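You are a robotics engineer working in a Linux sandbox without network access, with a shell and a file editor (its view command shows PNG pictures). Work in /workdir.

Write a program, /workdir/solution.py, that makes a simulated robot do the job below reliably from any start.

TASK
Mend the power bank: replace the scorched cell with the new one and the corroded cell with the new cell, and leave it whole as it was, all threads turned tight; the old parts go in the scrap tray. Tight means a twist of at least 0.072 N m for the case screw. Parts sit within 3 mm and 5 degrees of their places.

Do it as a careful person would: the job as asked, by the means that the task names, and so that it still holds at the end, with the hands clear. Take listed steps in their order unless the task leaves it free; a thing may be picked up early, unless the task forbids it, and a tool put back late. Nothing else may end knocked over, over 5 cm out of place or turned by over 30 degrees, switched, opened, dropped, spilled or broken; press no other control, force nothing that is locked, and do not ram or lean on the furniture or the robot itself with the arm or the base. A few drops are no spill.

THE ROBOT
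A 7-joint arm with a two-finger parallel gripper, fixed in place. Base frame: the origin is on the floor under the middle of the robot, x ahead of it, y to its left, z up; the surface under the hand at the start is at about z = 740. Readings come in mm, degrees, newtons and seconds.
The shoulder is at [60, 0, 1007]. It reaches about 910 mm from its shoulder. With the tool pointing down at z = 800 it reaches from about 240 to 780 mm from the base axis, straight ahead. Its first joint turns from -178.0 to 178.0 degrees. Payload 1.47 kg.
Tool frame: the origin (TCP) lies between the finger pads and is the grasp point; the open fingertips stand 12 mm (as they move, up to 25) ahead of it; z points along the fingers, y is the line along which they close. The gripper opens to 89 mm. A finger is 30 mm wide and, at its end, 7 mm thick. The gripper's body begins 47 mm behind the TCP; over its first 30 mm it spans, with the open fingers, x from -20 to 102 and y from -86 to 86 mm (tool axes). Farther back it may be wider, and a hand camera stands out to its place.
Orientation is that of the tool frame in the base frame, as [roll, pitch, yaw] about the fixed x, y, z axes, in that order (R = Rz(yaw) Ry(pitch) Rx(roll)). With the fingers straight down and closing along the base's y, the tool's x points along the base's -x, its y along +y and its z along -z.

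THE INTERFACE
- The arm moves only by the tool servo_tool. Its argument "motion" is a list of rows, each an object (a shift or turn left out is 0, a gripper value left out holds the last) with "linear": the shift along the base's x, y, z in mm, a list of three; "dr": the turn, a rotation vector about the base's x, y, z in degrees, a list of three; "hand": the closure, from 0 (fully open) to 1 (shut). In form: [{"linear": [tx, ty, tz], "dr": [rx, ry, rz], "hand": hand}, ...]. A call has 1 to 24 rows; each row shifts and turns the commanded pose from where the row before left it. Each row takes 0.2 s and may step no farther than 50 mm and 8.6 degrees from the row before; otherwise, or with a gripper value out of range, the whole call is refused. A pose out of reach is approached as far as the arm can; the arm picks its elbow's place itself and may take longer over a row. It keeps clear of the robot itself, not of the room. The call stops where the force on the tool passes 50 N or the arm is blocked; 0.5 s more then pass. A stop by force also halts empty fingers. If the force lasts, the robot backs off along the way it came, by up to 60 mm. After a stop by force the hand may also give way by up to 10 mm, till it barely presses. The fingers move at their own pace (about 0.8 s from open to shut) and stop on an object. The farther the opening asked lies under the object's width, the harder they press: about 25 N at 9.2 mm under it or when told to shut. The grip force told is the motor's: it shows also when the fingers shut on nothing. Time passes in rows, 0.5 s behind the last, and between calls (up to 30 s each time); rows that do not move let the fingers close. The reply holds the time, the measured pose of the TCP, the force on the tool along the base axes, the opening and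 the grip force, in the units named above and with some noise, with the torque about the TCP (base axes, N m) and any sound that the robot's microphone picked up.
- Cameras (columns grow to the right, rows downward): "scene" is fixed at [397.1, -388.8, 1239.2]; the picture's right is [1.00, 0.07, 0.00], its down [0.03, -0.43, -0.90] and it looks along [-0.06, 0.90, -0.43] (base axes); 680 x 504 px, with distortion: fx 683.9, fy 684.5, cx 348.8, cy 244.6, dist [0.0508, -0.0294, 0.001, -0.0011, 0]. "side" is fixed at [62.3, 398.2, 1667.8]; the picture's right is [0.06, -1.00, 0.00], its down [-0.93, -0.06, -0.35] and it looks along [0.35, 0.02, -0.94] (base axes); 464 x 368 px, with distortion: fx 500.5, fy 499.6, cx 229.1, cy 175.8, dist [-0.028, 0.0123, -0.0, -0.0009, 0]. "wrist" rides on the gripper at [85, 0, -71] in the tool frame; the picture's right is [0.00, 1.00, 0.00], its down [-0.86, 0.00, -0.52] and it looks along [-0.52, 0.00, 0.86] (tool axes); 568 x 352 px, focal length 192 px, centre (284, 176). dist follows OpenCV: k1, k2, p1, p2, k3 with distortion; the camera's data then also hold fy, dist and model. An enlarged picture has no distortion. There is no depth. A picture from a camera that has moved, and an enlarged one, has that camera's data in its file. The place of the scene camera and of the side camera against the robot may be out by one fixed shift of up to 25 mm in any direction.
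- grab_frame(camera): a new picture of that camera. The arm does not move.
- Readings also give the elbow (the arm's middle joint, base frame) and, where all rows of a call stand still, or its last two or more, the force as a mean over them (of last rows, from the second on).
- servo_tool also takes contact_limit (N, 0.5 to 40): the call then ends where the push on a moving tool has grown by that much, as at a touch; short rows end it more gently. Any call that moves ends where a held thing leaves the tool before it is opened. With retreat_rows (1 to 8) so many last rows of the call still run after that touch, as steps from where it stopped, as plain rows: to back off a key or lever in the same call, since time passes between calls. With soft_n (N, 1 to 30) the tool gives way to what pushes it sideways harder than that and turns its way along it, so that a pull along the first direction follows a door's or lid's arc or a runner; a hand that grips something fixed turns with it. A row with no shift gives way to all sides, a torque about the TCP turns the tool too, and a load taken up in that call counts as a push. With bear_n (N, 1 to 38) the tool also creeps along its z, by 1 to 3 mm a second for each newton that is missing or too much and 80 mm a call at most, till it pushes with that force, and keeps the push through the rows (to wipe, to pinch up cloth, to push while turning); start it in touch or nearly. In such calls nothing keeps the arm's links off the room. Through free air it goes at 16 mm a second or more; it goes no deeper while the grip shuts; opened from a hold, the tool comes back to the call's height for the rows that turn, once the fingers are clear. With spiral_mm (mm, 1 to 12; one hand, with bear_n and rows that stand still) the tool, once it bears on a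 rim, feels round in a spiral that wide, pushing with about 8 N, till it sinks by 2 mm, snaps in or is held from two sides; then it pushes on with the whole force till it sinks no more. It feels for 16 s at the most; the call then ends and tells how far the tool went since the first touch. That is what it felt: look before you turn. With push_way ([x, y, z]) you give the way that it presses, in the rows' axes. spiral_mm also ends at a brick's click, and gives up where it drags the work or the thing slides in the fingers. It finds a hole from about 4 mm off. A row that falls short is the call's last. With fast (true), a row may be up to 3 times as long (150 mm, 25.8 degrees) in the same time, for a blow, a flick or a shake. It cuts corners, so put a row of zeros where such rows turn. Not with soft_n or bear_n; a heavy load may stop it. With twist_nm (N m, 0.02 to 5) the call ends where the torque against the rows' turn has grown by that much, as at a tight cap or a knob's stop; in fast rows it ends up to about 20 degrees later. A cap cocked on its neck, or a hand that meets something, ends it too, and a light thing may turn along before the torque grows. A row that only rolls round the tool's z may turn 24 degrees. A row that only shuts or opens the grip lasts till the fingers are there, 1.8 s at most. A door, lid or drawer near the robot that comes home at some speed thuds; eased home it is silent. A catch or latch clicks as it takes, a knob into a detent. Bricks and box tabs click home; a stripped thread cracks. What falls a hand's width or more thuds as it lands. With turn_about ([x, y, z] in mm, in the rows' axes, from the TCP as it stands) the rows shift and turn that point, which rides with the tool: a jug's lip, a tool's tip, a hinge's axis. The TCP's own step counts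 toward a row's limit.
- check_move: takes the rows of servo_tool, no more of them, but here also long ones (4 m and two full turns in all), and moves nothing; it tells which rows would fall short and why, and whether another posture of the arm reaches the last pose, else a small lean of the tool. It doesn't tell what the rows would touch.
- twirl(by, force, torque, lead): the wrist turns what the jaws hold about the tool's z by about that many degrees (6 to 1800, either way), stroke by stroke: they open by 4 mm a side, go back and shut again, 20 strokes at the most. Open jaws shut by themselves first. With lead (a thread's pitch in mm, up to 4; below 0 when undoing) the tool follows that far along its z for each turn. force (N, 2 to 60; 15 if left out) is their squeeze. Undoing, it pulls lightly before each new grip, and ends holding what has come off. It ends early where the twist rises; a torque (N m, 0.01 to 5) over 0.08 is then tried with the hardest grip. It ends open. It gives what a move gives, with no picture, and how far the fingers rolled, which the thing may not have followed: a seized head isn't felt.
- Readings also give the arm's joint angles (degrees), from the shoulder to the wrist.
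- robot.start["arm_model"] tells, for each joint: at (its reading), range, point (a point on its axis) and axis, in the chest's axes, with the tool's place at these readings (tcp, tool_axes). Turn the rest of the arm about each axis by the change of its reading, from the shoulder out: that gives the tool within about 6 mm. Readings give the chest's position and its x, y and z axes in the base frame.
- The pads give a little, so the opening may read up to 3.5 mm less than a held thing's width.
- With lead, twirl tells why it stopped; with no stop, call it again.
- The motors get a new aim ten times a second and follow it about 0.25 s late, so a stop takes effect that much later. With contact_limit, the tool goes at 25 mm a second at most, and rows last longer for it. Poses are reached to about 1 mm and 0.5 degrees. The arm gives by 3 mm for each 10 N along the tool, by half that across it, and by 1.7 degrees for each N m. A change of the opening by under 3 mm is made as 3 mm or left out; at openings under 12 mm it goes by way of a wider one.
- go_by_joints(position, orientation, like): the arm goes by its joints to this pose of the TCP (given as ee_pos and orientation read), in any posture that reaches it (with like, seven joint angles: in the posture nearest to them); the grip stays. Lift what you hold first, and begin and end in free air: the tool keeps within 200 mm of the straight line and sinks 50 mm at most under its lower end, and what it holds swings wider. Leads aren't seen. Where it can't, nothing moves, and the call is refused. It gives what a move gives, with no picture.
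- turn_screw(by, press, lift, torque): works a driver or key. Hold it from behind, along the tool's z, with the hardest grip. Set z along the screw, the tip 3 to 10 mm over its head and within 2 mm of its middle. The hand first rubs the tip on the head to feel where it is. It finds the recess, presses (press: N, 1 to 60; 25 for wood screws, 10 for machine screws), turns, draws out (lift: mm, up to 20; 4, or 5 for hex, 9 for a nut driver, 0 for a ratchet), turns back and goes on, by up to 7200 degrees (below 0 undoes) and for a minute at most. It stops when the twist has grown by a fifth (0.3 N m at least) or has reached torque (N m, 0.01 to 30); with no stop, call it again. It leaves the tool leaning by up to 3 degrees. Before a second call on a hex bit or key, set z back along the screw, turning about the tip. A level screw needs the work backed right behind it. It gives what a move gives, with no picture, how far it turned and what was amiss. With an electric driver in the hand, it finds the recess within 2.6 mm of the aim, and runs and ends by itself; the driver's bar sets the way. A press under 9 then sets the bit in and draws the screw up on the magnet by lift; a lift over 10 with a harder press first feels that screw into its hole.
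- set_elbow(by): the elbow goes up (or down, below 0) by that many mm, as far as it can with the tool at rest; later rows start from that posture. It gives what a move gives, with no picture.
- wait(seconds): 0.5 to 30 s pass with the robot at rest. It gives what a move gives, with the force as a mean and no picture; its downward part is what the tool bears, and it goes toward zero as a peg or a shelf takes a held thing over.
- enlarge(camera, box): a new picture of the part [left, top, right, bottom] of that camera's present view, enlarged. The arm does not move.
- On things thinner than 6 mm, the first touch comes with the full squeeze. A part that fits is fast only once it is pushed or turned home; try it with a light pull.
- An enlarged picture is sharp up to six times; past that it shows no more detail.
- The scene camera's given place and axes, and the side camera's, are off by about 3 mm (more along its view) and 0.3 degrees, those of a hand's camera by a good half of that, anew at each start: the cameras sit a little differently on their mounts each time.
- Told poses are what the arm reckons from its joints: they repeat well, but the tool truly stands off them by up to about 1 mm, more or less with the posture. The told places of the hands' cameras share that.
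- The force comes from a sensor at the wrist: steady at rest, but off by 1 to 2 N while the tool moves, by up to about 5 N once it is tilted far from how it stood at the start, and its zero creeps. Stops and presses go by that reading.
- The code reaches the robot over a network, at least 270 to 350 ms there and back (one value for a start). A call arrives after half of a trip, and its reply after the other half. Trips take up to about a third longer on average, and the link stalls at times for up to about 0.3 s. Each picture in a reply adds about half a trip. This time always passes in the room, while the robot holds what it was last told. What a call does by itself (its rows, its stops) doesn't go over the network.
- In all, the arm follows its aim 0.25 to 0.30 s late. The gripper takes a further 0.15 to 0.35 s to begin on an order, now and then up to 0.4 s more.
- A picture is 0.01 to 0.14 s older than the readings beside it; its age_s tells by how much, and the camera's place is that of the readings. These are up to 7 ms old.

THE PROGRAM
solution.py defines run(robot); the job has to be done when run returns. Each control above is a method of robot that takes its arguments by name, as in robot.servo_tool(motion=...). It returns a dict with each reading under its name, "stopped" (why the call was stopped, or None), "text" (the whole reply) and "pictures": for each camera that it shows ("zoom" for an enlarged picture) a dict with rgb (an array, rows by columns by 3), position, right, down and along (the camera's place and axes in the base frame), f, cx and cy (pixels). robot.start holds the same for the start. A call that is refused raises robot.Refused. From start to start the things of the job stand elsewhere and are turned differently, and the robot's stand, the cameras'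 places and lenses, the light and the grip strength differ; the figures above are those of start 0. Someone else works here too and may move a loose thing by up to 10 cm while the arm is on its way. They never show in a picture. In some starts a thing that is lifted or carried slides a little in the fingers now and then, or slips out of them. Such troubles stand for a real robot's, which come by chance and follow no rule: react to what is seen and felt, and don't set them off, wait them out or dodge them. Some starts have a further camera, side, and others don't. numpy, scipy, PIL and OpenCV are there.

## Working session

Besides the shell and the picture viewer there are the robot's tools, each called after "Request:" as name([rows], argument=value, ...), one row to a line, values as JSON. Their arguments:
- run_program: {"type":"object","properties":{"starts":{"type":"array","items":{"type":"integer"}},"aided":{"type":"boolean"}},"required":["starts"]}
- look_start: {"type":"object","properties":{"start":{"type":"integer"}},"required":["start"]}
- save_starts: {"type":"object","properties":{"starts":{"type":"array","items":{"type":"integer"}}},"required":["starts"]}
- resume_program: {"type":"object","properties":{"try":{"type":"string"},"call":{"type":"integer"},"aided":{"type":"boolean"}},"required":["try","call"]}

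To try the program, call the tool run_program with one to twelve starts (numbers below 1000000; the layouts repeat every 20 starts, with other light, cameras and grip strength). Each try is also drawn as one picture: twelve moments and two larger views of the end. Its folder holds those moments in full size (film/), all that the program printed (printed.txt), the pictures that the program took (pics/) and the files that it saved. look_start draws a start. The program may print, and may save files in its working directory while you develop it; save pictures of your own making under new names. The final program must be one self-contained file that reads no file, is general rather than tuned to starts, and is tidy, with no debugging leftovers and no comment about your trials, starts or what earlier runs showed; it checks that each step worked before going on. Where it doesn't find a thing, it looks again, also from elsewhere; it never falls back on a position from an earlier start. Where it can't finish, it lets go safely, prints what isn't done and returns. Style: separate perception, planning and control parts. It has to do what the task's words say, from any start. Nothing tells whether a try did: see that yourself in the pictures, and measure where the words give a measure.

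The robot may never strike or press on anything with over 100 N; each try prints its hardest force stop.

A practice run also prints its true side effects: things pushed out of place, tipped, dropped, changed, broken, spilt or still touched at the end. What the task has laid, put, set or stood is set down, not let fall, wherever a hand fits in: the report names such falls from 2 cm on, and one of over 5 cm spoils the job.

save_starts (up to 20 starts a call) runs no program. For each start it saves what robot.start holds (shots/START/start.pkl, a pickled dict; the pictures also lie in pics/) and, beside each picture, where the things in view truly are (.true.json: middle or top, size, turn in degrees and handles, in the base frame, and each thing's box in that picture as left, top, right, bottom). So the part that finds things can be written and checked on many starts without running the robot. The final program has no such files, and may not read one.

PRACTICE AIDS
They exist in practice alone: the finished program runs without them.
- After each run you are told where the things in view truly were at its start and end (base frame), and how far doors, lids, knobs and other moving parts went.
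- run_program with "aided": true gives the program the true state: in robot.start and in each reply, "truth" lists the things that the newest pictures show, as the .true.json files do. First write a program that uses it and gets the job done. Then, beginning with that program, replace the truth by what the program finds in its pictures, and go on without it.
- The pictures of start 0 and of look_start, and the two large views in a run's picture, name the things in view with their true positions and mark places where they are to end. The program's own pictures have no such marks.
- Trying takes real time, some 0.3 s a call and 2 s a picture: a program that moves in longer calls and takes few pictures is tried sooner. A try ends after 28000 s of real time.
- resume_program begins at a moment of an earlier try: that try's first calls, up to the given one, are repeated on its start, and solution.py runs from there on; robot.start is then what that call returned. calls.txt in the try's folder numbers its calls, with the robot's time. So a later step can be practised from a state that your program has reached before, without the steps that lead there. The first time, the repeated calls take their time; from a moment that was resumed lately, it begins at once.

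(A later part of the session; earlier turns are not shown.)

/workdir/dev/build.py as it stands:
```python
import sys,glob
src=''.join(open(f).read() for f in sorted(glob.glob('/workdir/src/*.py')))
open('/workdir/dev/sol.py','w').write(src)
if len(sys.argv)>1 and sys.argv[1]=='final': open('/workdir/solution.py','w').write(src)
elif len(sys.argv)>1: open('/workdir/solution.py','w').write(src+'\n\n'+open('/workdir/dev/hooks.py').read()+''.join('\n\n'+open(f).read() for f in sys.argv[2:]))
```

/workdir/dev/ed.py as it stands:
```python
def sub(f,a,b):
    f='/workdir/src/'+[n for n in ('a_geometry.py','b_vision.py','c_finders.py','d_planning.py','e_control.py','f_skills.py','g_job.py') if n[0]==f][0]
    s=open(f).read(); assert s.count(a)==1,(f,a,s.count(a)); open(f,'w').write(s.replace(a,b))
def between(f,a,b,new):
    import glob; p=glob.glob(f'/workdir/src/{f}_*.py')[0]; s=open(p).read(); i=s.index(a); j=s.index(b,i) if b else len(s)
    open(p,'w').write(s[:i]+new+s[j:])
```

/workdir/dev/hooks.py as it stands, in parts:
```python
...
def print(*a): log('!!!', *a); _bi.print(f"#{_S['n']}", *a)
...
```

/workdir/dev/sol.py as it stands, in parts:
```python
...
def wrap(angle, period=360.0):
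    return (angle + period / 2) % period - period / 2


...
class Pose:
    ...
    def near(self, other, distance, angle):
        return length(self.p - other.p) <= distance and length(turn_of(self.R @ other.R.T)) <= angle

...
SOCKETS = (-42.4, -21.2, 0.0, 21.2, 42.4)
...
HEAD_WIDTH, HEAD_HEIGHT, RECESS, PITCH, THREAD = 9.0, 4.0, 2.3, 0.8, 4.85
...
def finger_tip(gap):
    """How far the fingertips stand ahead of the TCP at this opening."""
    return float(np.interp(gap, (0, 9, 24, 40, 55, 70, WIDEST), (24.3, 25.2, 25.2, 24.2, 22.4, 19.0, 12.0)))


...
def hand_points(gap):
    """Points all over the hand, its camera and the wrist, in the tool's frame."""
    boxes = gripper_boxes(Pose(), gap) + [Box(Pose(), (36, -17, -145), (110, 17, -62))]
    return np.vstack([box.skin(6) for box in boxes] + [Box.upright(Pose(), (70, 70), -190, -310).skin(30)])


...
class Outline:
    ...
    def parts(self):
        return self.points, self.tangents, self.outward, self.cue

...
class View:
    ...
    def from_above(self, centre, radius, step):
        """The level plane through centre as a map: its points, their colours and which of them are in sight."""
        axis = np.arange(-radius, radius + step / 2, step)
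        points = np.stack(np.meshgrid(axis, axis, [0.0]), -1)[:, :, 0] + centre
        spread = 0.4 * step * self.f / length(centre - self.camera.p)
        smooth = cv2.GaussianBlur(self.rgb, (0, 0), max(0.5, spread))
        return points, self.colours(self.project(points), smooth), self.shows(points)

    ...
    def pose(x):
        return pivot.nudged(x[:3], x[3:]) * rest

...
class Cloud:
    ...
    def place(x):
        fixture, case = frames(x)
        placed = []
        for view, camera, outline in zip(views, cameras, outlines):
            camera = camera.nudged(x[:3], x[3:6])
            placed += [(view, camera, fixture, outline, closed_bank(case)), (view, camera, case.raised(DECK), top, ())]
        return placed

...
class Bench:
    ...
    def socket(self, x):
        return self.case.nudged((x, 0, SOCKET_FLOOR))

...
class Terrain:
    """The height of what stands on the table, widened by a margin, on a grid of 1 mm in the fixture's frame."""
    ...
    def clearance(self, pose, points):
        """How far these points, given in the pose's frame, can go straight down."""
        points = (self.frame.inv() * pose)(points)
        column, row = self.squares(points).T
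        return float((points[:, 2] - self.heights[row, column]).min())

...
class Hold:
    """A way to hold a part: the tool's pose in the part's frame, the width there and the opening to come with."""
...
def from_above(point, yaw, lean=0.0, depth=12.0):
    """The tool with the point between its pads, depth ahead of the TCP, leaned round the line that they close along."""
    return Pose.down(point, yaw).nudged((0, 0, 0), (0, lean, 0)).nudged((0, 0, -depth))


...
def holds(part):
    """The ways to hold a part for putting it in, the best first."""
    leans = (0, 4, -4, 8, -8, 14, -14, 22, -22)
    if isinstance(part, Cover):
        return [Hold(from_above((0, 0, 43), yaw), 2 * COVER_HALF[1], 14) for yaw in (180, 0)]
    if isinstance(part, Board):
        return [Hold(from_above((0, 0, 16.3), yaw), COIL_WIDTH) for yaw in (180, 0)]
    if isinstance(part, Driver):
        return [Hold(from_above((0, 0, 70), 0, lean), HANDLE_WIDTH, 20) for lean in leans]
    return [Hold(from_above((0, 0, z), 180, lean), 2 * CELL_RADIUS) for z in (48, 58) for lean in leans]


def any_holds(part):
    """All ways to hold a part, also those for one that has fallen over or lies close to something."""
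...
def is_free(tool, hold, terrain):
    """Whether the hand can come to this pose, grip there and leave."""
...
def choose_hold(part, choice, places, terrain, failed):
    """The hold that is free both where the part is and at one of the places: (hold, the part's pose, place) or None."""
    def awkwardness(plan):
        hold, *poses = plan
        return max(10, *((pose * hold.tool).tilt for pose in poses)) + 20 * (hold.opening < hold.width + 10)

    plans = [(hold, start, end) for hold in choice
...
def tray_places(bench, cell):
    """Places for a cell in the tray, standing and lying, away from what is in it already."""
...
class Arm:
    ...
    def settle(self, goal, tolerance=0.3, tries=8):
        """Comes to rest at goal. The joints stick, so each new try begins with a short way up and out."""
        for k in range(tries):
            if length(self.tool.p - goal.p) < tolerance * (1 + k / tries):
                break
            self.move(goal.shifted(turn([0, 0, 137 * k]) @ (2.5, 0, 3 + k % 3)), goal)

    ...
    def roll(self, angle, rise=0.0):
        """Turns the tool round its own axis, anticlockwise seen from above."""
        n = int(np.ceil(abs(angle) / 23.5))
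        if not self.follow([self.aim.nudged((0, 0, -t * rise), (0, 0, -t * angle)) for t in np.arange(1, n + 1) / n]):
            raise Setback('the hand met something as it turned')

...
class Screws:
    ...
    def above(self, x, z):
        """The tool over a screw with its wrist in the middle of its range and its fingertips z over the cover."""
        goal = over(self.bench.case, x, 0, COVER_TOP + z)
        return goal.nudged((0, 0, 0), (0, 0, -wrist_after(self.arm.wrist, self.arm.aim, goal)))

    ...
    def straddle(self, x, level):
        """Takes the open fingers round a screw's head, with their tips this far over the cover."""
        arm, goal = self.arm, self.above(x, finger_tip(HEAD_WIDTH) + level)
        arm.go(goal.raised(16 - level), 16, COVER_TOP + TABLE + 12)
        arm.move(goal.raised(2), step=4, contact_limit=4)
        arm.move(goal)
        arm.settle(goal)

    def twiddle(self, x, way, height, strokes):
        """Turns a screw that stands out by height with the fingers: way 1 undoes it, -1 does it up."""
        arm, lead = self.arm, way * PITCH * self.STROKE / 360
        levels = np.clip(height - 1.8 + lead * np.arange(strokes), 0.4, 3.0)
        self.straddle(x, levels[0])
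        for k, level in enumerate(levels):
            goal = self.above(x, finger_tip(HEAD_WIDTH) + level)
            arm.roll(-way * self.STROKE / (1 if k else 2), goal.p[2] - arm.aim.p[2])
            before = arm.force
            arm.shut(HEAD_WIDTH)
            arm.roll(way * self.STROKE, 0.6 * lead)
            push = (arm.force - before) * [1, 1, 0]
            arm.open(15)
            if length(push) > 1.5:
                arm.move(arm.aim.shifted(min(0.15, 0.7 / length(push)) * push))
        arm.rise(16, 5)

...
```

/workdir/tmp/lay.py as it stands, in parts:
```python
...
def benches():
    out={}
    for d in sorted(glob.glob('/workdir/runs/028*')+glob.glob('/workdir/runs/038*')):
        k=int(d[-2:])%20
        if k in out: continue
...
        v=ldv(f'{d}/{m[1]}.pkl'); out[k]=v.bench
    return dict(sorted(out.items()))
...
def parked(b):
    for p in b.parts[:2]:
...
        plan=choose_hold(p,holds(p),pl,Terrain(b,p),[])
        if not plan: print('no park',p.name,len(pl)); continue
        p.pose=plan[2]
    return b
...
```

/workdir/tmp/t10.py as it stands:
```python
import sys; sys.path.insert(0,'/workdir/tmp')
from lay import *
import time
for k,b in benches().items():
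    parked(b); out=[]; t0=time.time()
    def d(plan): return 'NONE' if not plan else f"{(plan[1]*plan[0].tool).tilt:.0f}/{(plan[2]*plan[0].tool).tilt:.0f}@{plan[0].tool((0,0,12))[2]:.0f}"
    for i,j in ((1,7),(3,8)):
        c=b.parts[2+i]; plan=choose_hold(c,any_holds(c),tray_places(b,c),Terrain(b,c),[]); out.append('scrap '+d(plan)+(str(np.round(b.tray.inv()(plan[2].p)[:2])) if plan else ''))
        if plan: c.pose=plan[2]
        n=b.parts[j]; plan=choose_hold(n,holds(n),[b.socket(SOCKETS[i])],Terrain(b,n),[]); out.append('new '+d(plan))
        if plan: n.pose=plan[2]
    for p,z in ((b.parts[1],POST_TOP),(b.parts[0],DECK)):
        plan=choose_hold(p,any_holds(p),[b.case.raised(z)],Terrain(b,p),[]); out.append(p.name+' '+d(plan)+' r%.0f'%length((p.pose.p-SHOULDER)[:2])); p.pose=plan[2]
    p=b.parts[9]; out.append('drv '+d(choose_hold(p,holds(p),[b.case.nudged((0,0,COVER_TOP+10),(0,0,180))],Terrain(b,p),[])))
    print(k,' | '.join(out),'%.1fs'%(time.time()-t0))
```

```bash
cd /workdir && cat tmp/lay.py; cat > tmp/t21.py <<'EOF'
import sys; sys.path.insert(0,'/workdir/tmp')
from lay import *
for k,b in benches().items():
    parked(b); out=[]
    for i,j in ((1,7),(3,8)):
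        c=b.parts[2+i]; plan=choose_hold(c,any_holds(c),tray_places(b,c),Terrain(b,c),[]); c.pose=plan[2]
        n=b.parts[j]; T=Terrain(b,n); place=b.socket(SOCKETS[i])
        plan=choose_hold(n,holds(n),[place],T,[]); s='now %d/%d z%d'%(wrap(plan[1].yaw-n.pose.yaw),wrap(plan[2].yaw-place.yaw),plan[0].tool((0,0,12))[2])
        for z in (48,53,58):
            for yaw in (180,0):
                h=Hold(from_above((0,0,z),yaw,0),16)
                s+=f' | {z},{yaw}:'+''.join('+' if is_free(p*h.tool,h,T) else '-' for p in (n.pose,place))+'%.0f'%T.clearance(n.pose*h.tool,hand_points(h.opening))
        out.append(s); n.pose=plan[2]
    print(k,'   ##  '.join(out))
EOF
python3 tmp/t21.py
```

```text
import sys,re,glob,copy; sys.path.insert(0,'/workdir/dev')
from util import *
import sol; from sol import *
def benches():
    out={}
    for d in sorted(glob.glob('/workdir/runs/028*')+glob.glob('/workdir/runs/038*')):
        k=int(d[-2:])%20
        if k in out: continue
        m=re.search(r'pic (v\d+) sight<',open(d+'/log.txt').read())
        v=ldv(f'{d}/{m[1]}.pkl'); out[k]=v.bench
    return dict(sorted(out.items()))
def top(b,extra=()):
    T=Terrain(b,None,0); k=T.SIZE//2
    im=cv2.applyColorMap(np.clip(np.sqrt(T.heights)*25,0,255).astype('uint8'),cv2.COLORMAP_OCEAN)
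    P,room=b.table; c=T.squares(b.fixture.inv()(P[room>0]))
    for x,y in c:
        if T.heights[y,x]==0: im[y-2:y+3,x-2:x+3]=70
    s=T.squares(b.fixture.inv()(SHOULDER[None]))[0]
    for r in (300,560,660): cv2.circle(im,(int(s[0]),int(s[1])),r,(0,160,160),2)
    for pts,col in extra: cv2.polylines(im,[cv2.convexHull(T.squares(b.fixture.inv()(pts)))],True,col,2)
    return cv2.resize(im[k-220:k+240,k-450:k+450][::-1],None,fx=.35,fy=.35,interpolation=cv2.INTER_AREA)
def parked(b):
    for p in b.parts[:2]:
        pl=parking(b,p) if 'parking' in sol.__dict__ else table_places(b,p,p.half,270 if p.name=="cover" else 170)
        plan=choose_hold(p,holds(p),pl,Terrain(b,p),[])
        if not plan: print('no park',p.name,len(pl)); continue
        p.pose=plan[2]
    return b
def sheet(ims,n=4):
    while len(ims)%n: ims.append(0*ims[0])
    cv2.imwrite('/workdir/tmp/a.png',np.vstack([np.hstack(ims[i:i+n]) for i in range(0,len(ims),n)]))
if __name__=='__main__':
    ims=[]
    for k,b in benches().items():
        im=top(parked(b)); cv2.putText(im,str(k),(2,12),0,0.5,(0,0,255)); ims.append(im)
    sheet(ims)
0 now -89/0 z48 | 48,180:-+-5 | 48,0:-+-5 | 53,180:-+0 | 53,0:-+0 | 58,180:++5 | 58,0:++5   ##  now 90/0 z48 | 48,180:-+-5 | 48,0:-+-5 | 53,180:-+0 | 53,0:-+0 | 58,180:++5 | 58,0:++5
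1 now 90/0 z48 | 48,180:-+-5 | 48,0:-+-5 | 53,180:-+0 | 53,0:-+0 | 58,180:++5 | 58,0:++5   ##  now 90/0 z48 | 48,180:-+-5 | 48,0:-+-5 | 53,180:-+0 | 53,0:-+0 | 58,180:++5 | 58,0:++5
2 now 90/0 z48 | 48,180:-+-5 | 48,0:-+-5 | 53,180:-+0 | 53,0:-+0 | 58,180:++5 | 58,0:++5   ##  now 90/0 z48 | 48,180:-+-5 | 48,0:-+-5 | 53,180:-+0 | 53,0:-+0 | 58,180:++5 | 58,0:++5
3 now 90/0 z48 | 48,180:-+-5 | 48,0:-+-5 | 53,180:-+0 | 53,0:-+0 | 58,180:++5 | 58,0:++5   ##  now 90/0 z48 | 48,180:-+-5 | 48,0:-+-5 | 53,180:-+0 | 53,0:-+0 | 58,180:++5 | 58,0:++5
4 now 90/0 z48 | 48,180:-+-5 | 48,0:-+-5 | 53,180:-+0 | 53,0:-+0 | 58,180:++5 | 58,0:++5   ##  now 90/0 z48 | 48,180:-+-5 | 48,0:-+-5 | 53,180:-+0 | 53,0:-+0 | 58,180:++5 | 58,0:++5
5 now 90/0 z48 | 48,180:-+-5 | 48,0:-+-5 | 53,180:-+0 | 53,0:-+0 | 58,180:++5 | 58,0:++5   ##  now 90/0 z48 | 48,180:-+-5 | 48,0:-+-5 | 53,180:-+0 | 53,0:-+0 | 58,180:++5 | 58,0:++5
6 now 90/0 z48 | 48,180:-+-5 | 48,0:-+-5 | 53,180:-+0 | 53,0:-+0 | 58,180:++5 | 58,0:++5   ##  now 90/0 z48 | 48,180:-+-5 | 48,0:-+-5 | 53,180:-+0 | 53,0:-+0 | 58,180:++5 | 58,0:++5
7 now 90/0 z48 | 48,180:-+-5 | 48,0:-+-5 | 53,180:-+0 | 53,0:-+0 | 58,180:++5 | 58,0:++5   ##  now 90/0 z48 | 48,180:-+-5 | 48,0:-+-5 | 53,180:-+0 | 53,0:-+0 | 58,180:++5 | 58,0:++5
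8 now 90/0 z48 | 48,180:-+-5 | 48,0:-+-5 | 53,180:-+0 | 53,0:-+0 | 58,180:++5 | 58,0:++5   ##  now 90/0 z48 | 48,180:-+-5 | 48,0:-+-5 | 53,180:-+0 | 53,0:-+0 | 58,180:++5 | 58,0:++5
9 now 90/0 z48 | 48,180:-+-5 | 48,0:-+-5 | 53,180:-+0 | 53,0:-+0 | 58,180:++5 | 58,0:++5   ##  now 90/0 z48 | 48,180:-+-5 | 48,0:-+-5 | 53,180:-+0 | 53,0:-+0 | 58,180:++5 | 58,0:++5
10 now -90/0 z48 | 48,180:-+-5 | 48,0:-+-5 | 53,180:-+0 | 53,0:-+0 | 58,180:++5 | 58,0:++5   ##  now 90/0 z48 | 48,180:-+-5 | 48,0:-+-5 | 53,180:-+0 | 53,0:-+0 | 58,180:++5 | 58,0:++5
11 now 90/0 z48 | 48,180:-+-5 | 48,0:-+-5 | 53,180:-+0 | 53,0:-+0 | 58,180:++5 | 58,0:++5   ##  now 90/0 z48 | 48,180:-+-5 | 48,0:-+-5 | 53,180:-+0 | 53,0:-+0 | 58,180:++5 | 58,0:++5
12 now 90/0 z48 | 48,180:-+-5 | 48,0:-+-5 | 53,180:-+0 | 53,0:-+0 | 58,180:++5 | 58,0:++5   ##  now 90/0 z48 | 48,180:-+-5 | 48,0:-+-5 | 53,180:-+0 | 53,0:-+0 | 58,180:++5 | 58,0:++5
13 now 90/0 z48 | 48,180:-+-5 | 48,0:-+-5 | 53,180:-+0 | 53,0:-+0 | 58,180:++5 | 58,0:++5   ##  now 90/0 z48 | 48,180:-+-5 | 48,0:-+-5 | 53,180:-+0 | 53,0:-+0 | 58,180:++5 | 58,0:++5
14 now 90/0 z48 | 48,180:-+-5 | 48,0:-+-5 | 53,180:-+0 | 53,0:-+0 | 58,180:++5 | 58,0:++5   ##  now 90/0 z48 | 48,180:-+-5 | 48,0:-+-5 | 53,180:-+0 | 53,0:-+0 | 58,180:++5 | 58,0:++5
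15 now 90/0 z48 | 48,180:-+-5 | 48,0:-+-5 | 53,180:-+0 | 53,0:-+0 | 58,180:++5 | 58,0:++5   ##  now 90/0 z48 | 48,180:-+-5 | 48,0:-+-5 | 53,180:-+0 | 53,0:-+0 | 58,180:++5 | 58,0:++5
16 now 90/0 z48 | 48,180:-+-5 | 48,0:-+-5 | 53,180:-+0 | 53,0:-+0 | 58,180:++5 | 58,0:++5   ##  now 90/0 z48 | 48,180:-+-5 | 48,0:-+-5 | 53,180:-+0 | 53,0:-+0 | 58,180:++5 | 58,0:++5
17 now -89/0 z48 | 48,180:-+-5 | 48,0:-+-5 | 53,180:-+0 | 53,0:-+0 | 58,180:++5 | 58,0:++5   ##  now 90/0 z48 | 48,180:-+-5 | 48,0:-+-5 | 53,180:-+0 | 53,0:-+0 | 58,180:++5 | 58,0:++5
18 now 90/0 z48 | 48,180:-+-5 | 48,0:-+-5 | 53,180:-+0 | 53,0:-+0 | 58,180:++5 | 58,0:++5   ##  now 90/0 z48 | 48,180:-+-5 | 48,0:-+-5 | 53,180:-+0 | 53,0:-+0 | 58,180:++5 | 58,0:++5
```

```bash
cd /workdir && cat > tmp/t21.py <<'EOF'
import sys; sys.path.insert(0,'/workdir/tmp')
from lay import *
for k,b in list(benches().items())[:20]:
    parked(b); out=[]
    for i,j in ((1,7),(3,8)):
        c=b.parts[2+i]; plan=choose_hold(c,any_holds(c),tray_places(b,c),Terrain(b,c),[]); c.pose=plan[2]
        n=b.parts[j]; T=Terrain(b,n); place=b.socket(SOCKETS[i])
        plan=choose_hold(n,holds(n),[place],T,[]); s=''
        for z in (48,54):
            for lean in (0,4,-4,8,-8,14,-14):
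                h=Hold(from_above((0,0,z),180,lean),16)
                s+=f' {lean}:'+''.join('+' if is_free(p*h.tool,h,T) else '-' for p in (n.pose,place))+'%.0f'%T.clearance(n.pose*h.tool,hand_points(h.opening))
            s+=' |'
        out.append(s); n.pose=plan[2]
    print(k,'\n  '.join(out))
    if k>2: break
EOF
python3 tmp/t21.py; grep -h "> held" runs/028_*/log.txt runs/04[23]_*/log.txt runs/038_*/log.txt | grep -o "moved [0-9.]*" | awk '{b=int($2/2)*2; c[b]++} END{for(k in c) print k, c[k]}' | sort -n | tr '\n' ';'
```

```text
0  0:-+-5 4:-+-6 -4:-+-4 8:-+-8 -8:++7 14:---10 -14:+-5 | 0:++1 4:-+-0 -4:++2 8:-+-2 -8:++13 14:---4 -14:+-11 |
   0:-+-5 4:-+-4 -4:-+-6 8:++7 -8:-+-8 14:+-5 -14:---10 | 0:++1 4:++2 -4:-+-0 8:++13 -8:-+-2 14:+-11 -14:---4 |
1  0:-+-5 4:-+-6 -4:-+-4 8:-+-8 -8:++7 14:---10 -14:+-5 | 0:++1 4:-+-0 -4:++2 8:-+-2 -8:++13 14:---4 -14:+-11 |
   0:-+-5 4:-+-4 -4:-+-6 8:-+7 -8:-+-8 14:--5 -14:---10 | 0:++1 4:++2 -4:-+-0 8:-+13 -8:-+-2 14:--11 -14:---4 |
2  0:-+-5 4:-+-6 -4:-+-4 8:-+-8 -8:++7 14:---10 -14:+-5 | 0:++1 4:-+-0 -4:++2 8:-+-2 -8:++13 14:---4 -14:+-11 |
   0:-+-5 4:-+-4 -4:-+-6 8:++7 -8:-+-8 14:+-5 -14:---10 | 0:++1 4:++2 -4:-+-0 8:++13 -8:-+-2 14:+-11 -14:---4 |
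3  0:-+-5 4:-+-6 -4:-+-4 8:-+-8 -8:++7 14:---10 -14:+-5 | 0:++1 4:-+-0 -4:++2 8:-+-2 -8:++13 14:---4 -14:+-11 |
   0:-+-5 4:-+-4 -4:-+-6 8:++7 -8:-+-8 14:+-5 -14:---10 | 0:++1 4:++2 -4:-+-0 8:++13 -8:-+-2 14:+-11 -14:---4 |
0 218;2 8;4 17;6 3;8 2;10 3;12 1;16 1;32 1;
```

```bash
cd /workdir && for d in runs/028_* runs/038_* runs/04[23]_*; do awk -v d=$(basename $d) '/DROP|!!!/{t=1} /> choose_hold/{h=$0} /in_hand</{w=$4} /> held/{ if (match($0,/moved [0-9.]+/)) {m=substr($0,RSTART+6,RLENGTH-6)+0; if (m>=2) print d, w, m, substr(h,16,60)} else print d, w, "None", substr(h,16,60)}' $d/log.txt; done 2>/dev/null | cut -c1-170
```

```text
038_start65 in_hand<check_grip<set_down 11.7  [('hold', array([-22.6,  -0. ,   9.8]), 45), '[209.49 -36.0
038_start65 in_hand<check_grip<lower 5  [('hold', array([-22.6,  -0. ,   9.8]), 45), '[209.49 -36.0
038_start66 in_hand<check_grip<set_down 4.4  [('hold', array([-0. , -0. , 28.3]), 0), '[-0.11  0.22 77.0
038_start66 in_hand<check_grip<set_down 9.3  [('hold', array([-19.4,   0. ,  17. ]), 90), '[ 70.4  -44.9
038_start70 in_hand<check_grip<set_down 5.8  [('hold', array([-22.6,  -0. ,   9.8]), 45), '[420.61  -9.7
038_start70 in_hand<check_grip<set_down 5.6  [('hold', array([19.4,  0. , 48. ]), 90), '[ 367.8  -105.6 
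038_start71 in_hand<check_grip<set_down 3.6  [('hold', array([-22.6,  -0. ,   9.8]), 45), '[413.73 -11. 
038_start71 in_hand<check_grip<with_driver 4  [('hold', array([16.4,  0. , 79.2]), 45), '[-23.77 -94.74  
042_start74 in_hand<check_grip<mount 2.5  [('hold', array([-0., -0., 60.]), 0), '[280.06 -28.01   3.9
042_start75 in_hand<check_grip<mount 4  [('hold', array([-0., -0., 55.]), 0), '[-270.83  -24.74    
042_start75 in_hand<check_grip<with_driver 4.9  [('hold', array([22.4,  0. , 93.2]), 45), '[ 60.69 -40.42  
042_start75 in_hand<check_grip<lower 11.4  [('hold', array([22.4,  0. , 93.2]), 45), '[ 60.69 -40.42  
042_start75 in_hand<check_grip<lower 7.7  [('hold', array([22.4,  0. , 93.2]), 45), '[ 60.69 -40.42  
042_start78 in_hand<check_grip<lower 2.3  [('hold', array([-0., -0., 60.]), 0), '[105.26 -49.07   0.0
042_start78 in_hand<check_grip<with_driver 8.7  [('hold', array([17.3, -0. , 71.6]), 60), '[ 193.95 -108.26
042_start78 in_hand<check_grip<lower 3.8  [('hold', array([17.3, -0. , 71.6]), 60), '[ 193.95 -108.26
042_start90 in_hand<check_grip<mount 3.1  [('hold', array([-0., -0., 60.]), 0), '[198.29 -38.26  30.4
042_start91 in_hand<check_grip<set_down 5.8  [('hold', array([-0., -0., 55.]), 0), '[ 0.09  0.07 40.  ] 
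042_start91 in_hand<check_grip<mount 13.2  [('hold', array([-0., -0., 55.]), 0), '[-271.22 -110.24    
043_start101 in_hand<check_grip<set_down 5.7  [('hold', array([-0., -0., 55.]), 0), '[ 0.08  0.03 40.  ] 
043_start101 in_hand<check_grip<set_down 6.1  [('hold', array([-23.5,  -0. ,  62.1]), 60), '[-55.75 -42.2
043_start101 in_hand<check_grip<mount 5.1  [('hold', array([-0., -0., 55.]), 0), '[-269.98 -107.04    
043_start102 in_hand<check_grip<lower 7.2  [('hold', array([-0., -0., 55.]), 0), '[-268.96  -76.74   -
043_start92 in_hand<check_grip<mount 2.2  [('hold', array([-0. , -0. , 28.3]), 0), '[ 119.66 -104.47 
043_start92 in_hand<check_grip<with_driver 2.2  [('hold', array([23.3, -0. , 71.6]), 60), '[188.18 -24.09  
043_start92 in_hand<check_grip<with_driver 10.1  [('hold', array([16.4,  0. , 79.2]), 45), '[   2.34 -139.03
043_start92 in_hand<check_grip<lower 4.3  [('hold', array([16.4,  0. , 79.2]), 45), '[   2.34 -139.03
043_start92 in_hand<check_grip<lower 4.6  [('hold', array([16.4,  0. , 79.2]), 45), '[   2.34 -139.03
043_start92 in_hand<check_grip<lower 17.5  [('hold', array([16.4,  0. , 79.2]), 45), '[   2.34 -139.03
043_start92 in_hand<check_grip<lower 32.1  [('hold', array([16.4,  0. , 79.2]), 45), '[   2.34 -139.03
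043_start92 in_hand<check_grip<with_driver 5.5  [('hold', array([16.4,  0. , 79.2]), 45), '[-106.27  -85.54
043_start92 in_hand<check_grip<with_driver 5.4  [('hold', array([13.6,  0. , 86.3]), 30), '[-75.33 -97.3   
043_start94 in_hand<check_grip<with_driver 4.1  [('hold', array([16.4,  0. , 79.2]), 45), '[ -2.74 -36.24  
043_start95 in_hand<check_grip<with_driver 4.9  [('hold', array([16.4,  0. , 79.2]), 45), '[-119.57  -93.59
043_start96 in_hand<check_grip<set_down 2  [('hold', array([-30. ,  -7. ,  30.5]), 0), '[  0.89 -51.35
043_start96 in_hand<check_grip<with_driver 4.9  [('hold', array([16.4,  0. , 79.2]), 45), '[  9.99 -49.04  
```

```bash
cd /workdir && python3 - <<'EOF'
import sys; sys.path.insert(0,'dev')
from ed import *
sub('d', "for z in (48, 58) for lean in leans]", "for lean in leans for z in (48, 56)]")
sub('d', '''        hold, *poses = plan
        return max(10, *((pose * hold.tool).tilt for pose in poses)) + 20 * (hold.opening < hold.width + 10)
''', '''        hold, start, end = plan
        narrow, spun = hold.opening < hold.width + 10, not start.near(part.pose, 1, 3)
        return max(10, (start * hold.tool).tilt, (end * hold.tool).tilt) + 20 * narrow + 3 * spun
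''')
sub('f', '''        self.straddle(x, levels[0])
        for k, level in enumerate(levels):
            goal = self.above(x, finger_tip(HEAD_WIDTH) + level)
            arm.roll(-way * self.STROKE / (1 if k else 2), goal.p[2] - arm.aim.p[2])
''', '''        floor = self.straddle(x, levels[0]).p[2] - levels[0]
        for k, level in enumerate(levels):
            arm.roll(-way * self.STROKE / (1 if k else 2), floor + level - arm.aim.p[2])
''')
sub('f', '''with their tips this far over the cover."""''', '''with their tips this far over the cover. Returns that pose."""''')
sub('f', '''        arm.settle(goal)

''', '''        arm.settle(goal)
        return goal

''')
EOF
python3 dev/build.py dev; sed -i 's/@{plan\[0\].tool((0,0,12))\[2\]:.0f}/@{plan[0].tool((0,0,12))[2]:.0f} s{wrap(plan[1].yaw-b.fixture.yaw):.0f},{wrap(plan[2].yaw-b.fixture.yaw):.0f}/' tmp/t10.py; python3 tmp/t10.py | cut -c1-250
```

```text
0 scrap 0/0@48 s0,0[-22.   0.] | new 0/0@56 s-0,0 | scrap 0/0@48 s0,0[22.  0.] | new 0/0@56 s-0,0 | board 0/0@16 s0,0 r388 | cover 0/0@43 s0,0 r480 | drv 0/0@70 s90,-180 0.7s
1 scrap 0/0@48 s-0,0[-22.   0.] | new 0/0@56 s-0,-0 | scrap 0/0@48 s-0,0[22.  0.] | new 0/0@56 s-0,-0 | board 0/0@16 s0,-0 r539 | cover 0/0@43 s0,-0 r494 | drv 4/4@70 s90,180 0.7s
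2 scrap 0/0@48 s-0,0[-22.   0.] | new 0/0@56 s-0,-0 | scrap 0/0@48 s-0,0[22.  0.] | new 0/0@56 s-0,-0 | board 0/0@16 s0,-0 r366 | cover 0/0@43 s0,-0 r435 | drv 0/0@70 s90,180 0.7s
3 scrap 0/0@48 s-0,0[-22.  -0.] | new 0/0@56 s-0,-0 | scrap 0/0@48 s-0,0[22. -0.] | new 0/0@56 s-0,-0 | board 0/0@16 s0,-0 r497 | cover 0/0@43 s0,-0 r403 | drv 0/0@70 s90,180 0.7s
4 scrap 0/0@48 s-0,0[-22.   0.] | new 0/0@56 s-0,-0 | scrap 0/0@48 s-0,0[22.  0.] | new 0/0@56 s-0,-0 | board 0/0@16 s0,-0 r419 | cover 0/0@43 s0,-0 r542 | drv 0/0@70 s90,180 0.7s
5 scrap 0/0@48 s-0,0[-22.  -0.] | new 0/0@56 s-0,-0 | scrap 0/0@48 s-0,0[22.  0.] | new 0/0@56 s-0,-0 | board 0/0@16 s0,-0 r425 | cover 0/0@43 s0,-0 r375 | drv 0/0@70 s90,180 0.8s
6 scrap 0/0@48 s-0,0[-22.  -0.] | new 0/0@56 s0,-0 | scrap 0/0@48 s-0,0[22.  0.] | new 0/0@56 s0,-0 | board 0/0@16 s0,-0 r422 | cover 0/0@43 s0,-0 r534 | drv 0/0@70 s90,180 0.7s
7 scrap 0/0@48 s-0,0[-22.   0.] | new 0/0@56 s-0,-0 | scrap 0/0@48 s-0,0[22.  0.] | new 0/0@56 s-0,-0 | board 0/0@16 s0,-0 r425 | cover 0/0@43 s0,-0 r367 | drv 0/0@70 s90,180 0.8s
8 scrap 0/0@48 s-0,0[-22.   0.] | new 0/0@56 s-0,-0 | scrap 0/0@48 s-0,0[22. -0.] | new 0/0@56 s-0,-0 | board 0/0@16 s0,-0 r495 | cover 0/0@43 s0,-0 r516 | drv 0/0@70 s90,180 0.7s
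9 scrap 0/0@48 s-0,0[-22.   0.] | new 0/0@56 s-0,-0 | scrap 0/0@48 s-0,0[22. -0.] | new 0/0@56 s-0,-0 | board 0/0@16 s0,-0 r340 | cover 0/0@43 s0,-0 r430 | drv 0/0@70 s90,180 0.8s
10 scrap 0/0@48 s-0,0[ 38. -24.] | new 0/0@56 s-0,-0 | scrap 4/4@48 s-0,-60[  0. -24.] | new 0/0@56 s-0,-0 | board 0/0@16 s0,-0 r434 | cover 0/0@43 s0,-0 r537 | drv 0/0@70 s90,180 0.8s
11 scrap 0/0@48 s0,0[-22.   0.] | new 0/0@56 s-0,0 | scrap 0/0@48 s0,0[22.  0.] | new 0/0@56 s-0,0 | board 0/0@16 s0,0 r366 | cover 0/0@43 s0,0 r411 | drv 0/0@70 s90,-180 0.7s
12 scrap 0/0@48 s-0,0[-22.   0.] | new 0/0@56 s-0,-0 | scrap 0/0@48 s-0,0[22.  0.] | new 0/0@56 s-0,-0 | board 0/0@16 s0,-0 r373 | cover 0/0@43 s0,-0 r329 | drv 0/0@70 s90,180 0.7s
13 scrap 0/0@48 s0,0[-22.   0.] | new 0/0@56 s-0,0 | scrap 0/0@48 s0,0[22. -0.] | new 0/0@56 s-0,0 | board 0/0@16 s0,0 r327 | cover 0/0@43 s0,0 r461 | drv 0/0@70 s90,-180 0.8s
14 scrap 0/0@48 s-0,0[-22.   0.] | new 0/0@56 s-0,-0 | scrap 0/0@48 s-0,0[22.  0.] | new 0/0@56 s-0,-0 | board 0/0@16 s0,-0 r351 | cover 0/0@43 s0,-0 r501 | drv 0/0@70 s90,180 0.8s
15 scrap 0/0@48 s-0,0[-22.  -0.] | new 0/0@56 s0,-0 | scrap 0/0@48 s-0,0[22. -0.] | new 0/0@56 s0,-0 | board 0/0@16 s0,-0 r299 | cover 0/0@43 s0,-0 r430 | drv 0/0@70 s90,180 0.7s
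16 scrap 0/0@48 s0,0[-22.   0.] | new 0/0@56 s-0,0 | scrap 0/0@48 s0,0[22.  0.] | new 0/0@56 s-0,0 | board 0/0@16 s0,0 r461 | cover 0/0@43 s0,0 r539 | drv 0/0@70 s90,-180 0.8s
17 scrap 0/0@48 s0,0[-22.   0.] | new 0/0@56 s-0,0 | scrap 0/0@48 s0,0[22.  0.] | new 0/0@56 s-0,0 | board 0/0@16 s0,0 r412 | cover 0/0@43 s0,0 r433 | drv 0/0@70 s90,-180 0.7s
18 scrap 0/0@48 s0,0[-22.   0.] | new 0/0@56 s-0,0 | scrap 0/0@48 s0,0[22.  0.] | new 0/0@56 s-0,0 | board 0/0@16 s0,0 r407 | cover 0/0@43 s0,0 r478 | drv 0/0@70 s90,-180 0.7s
```

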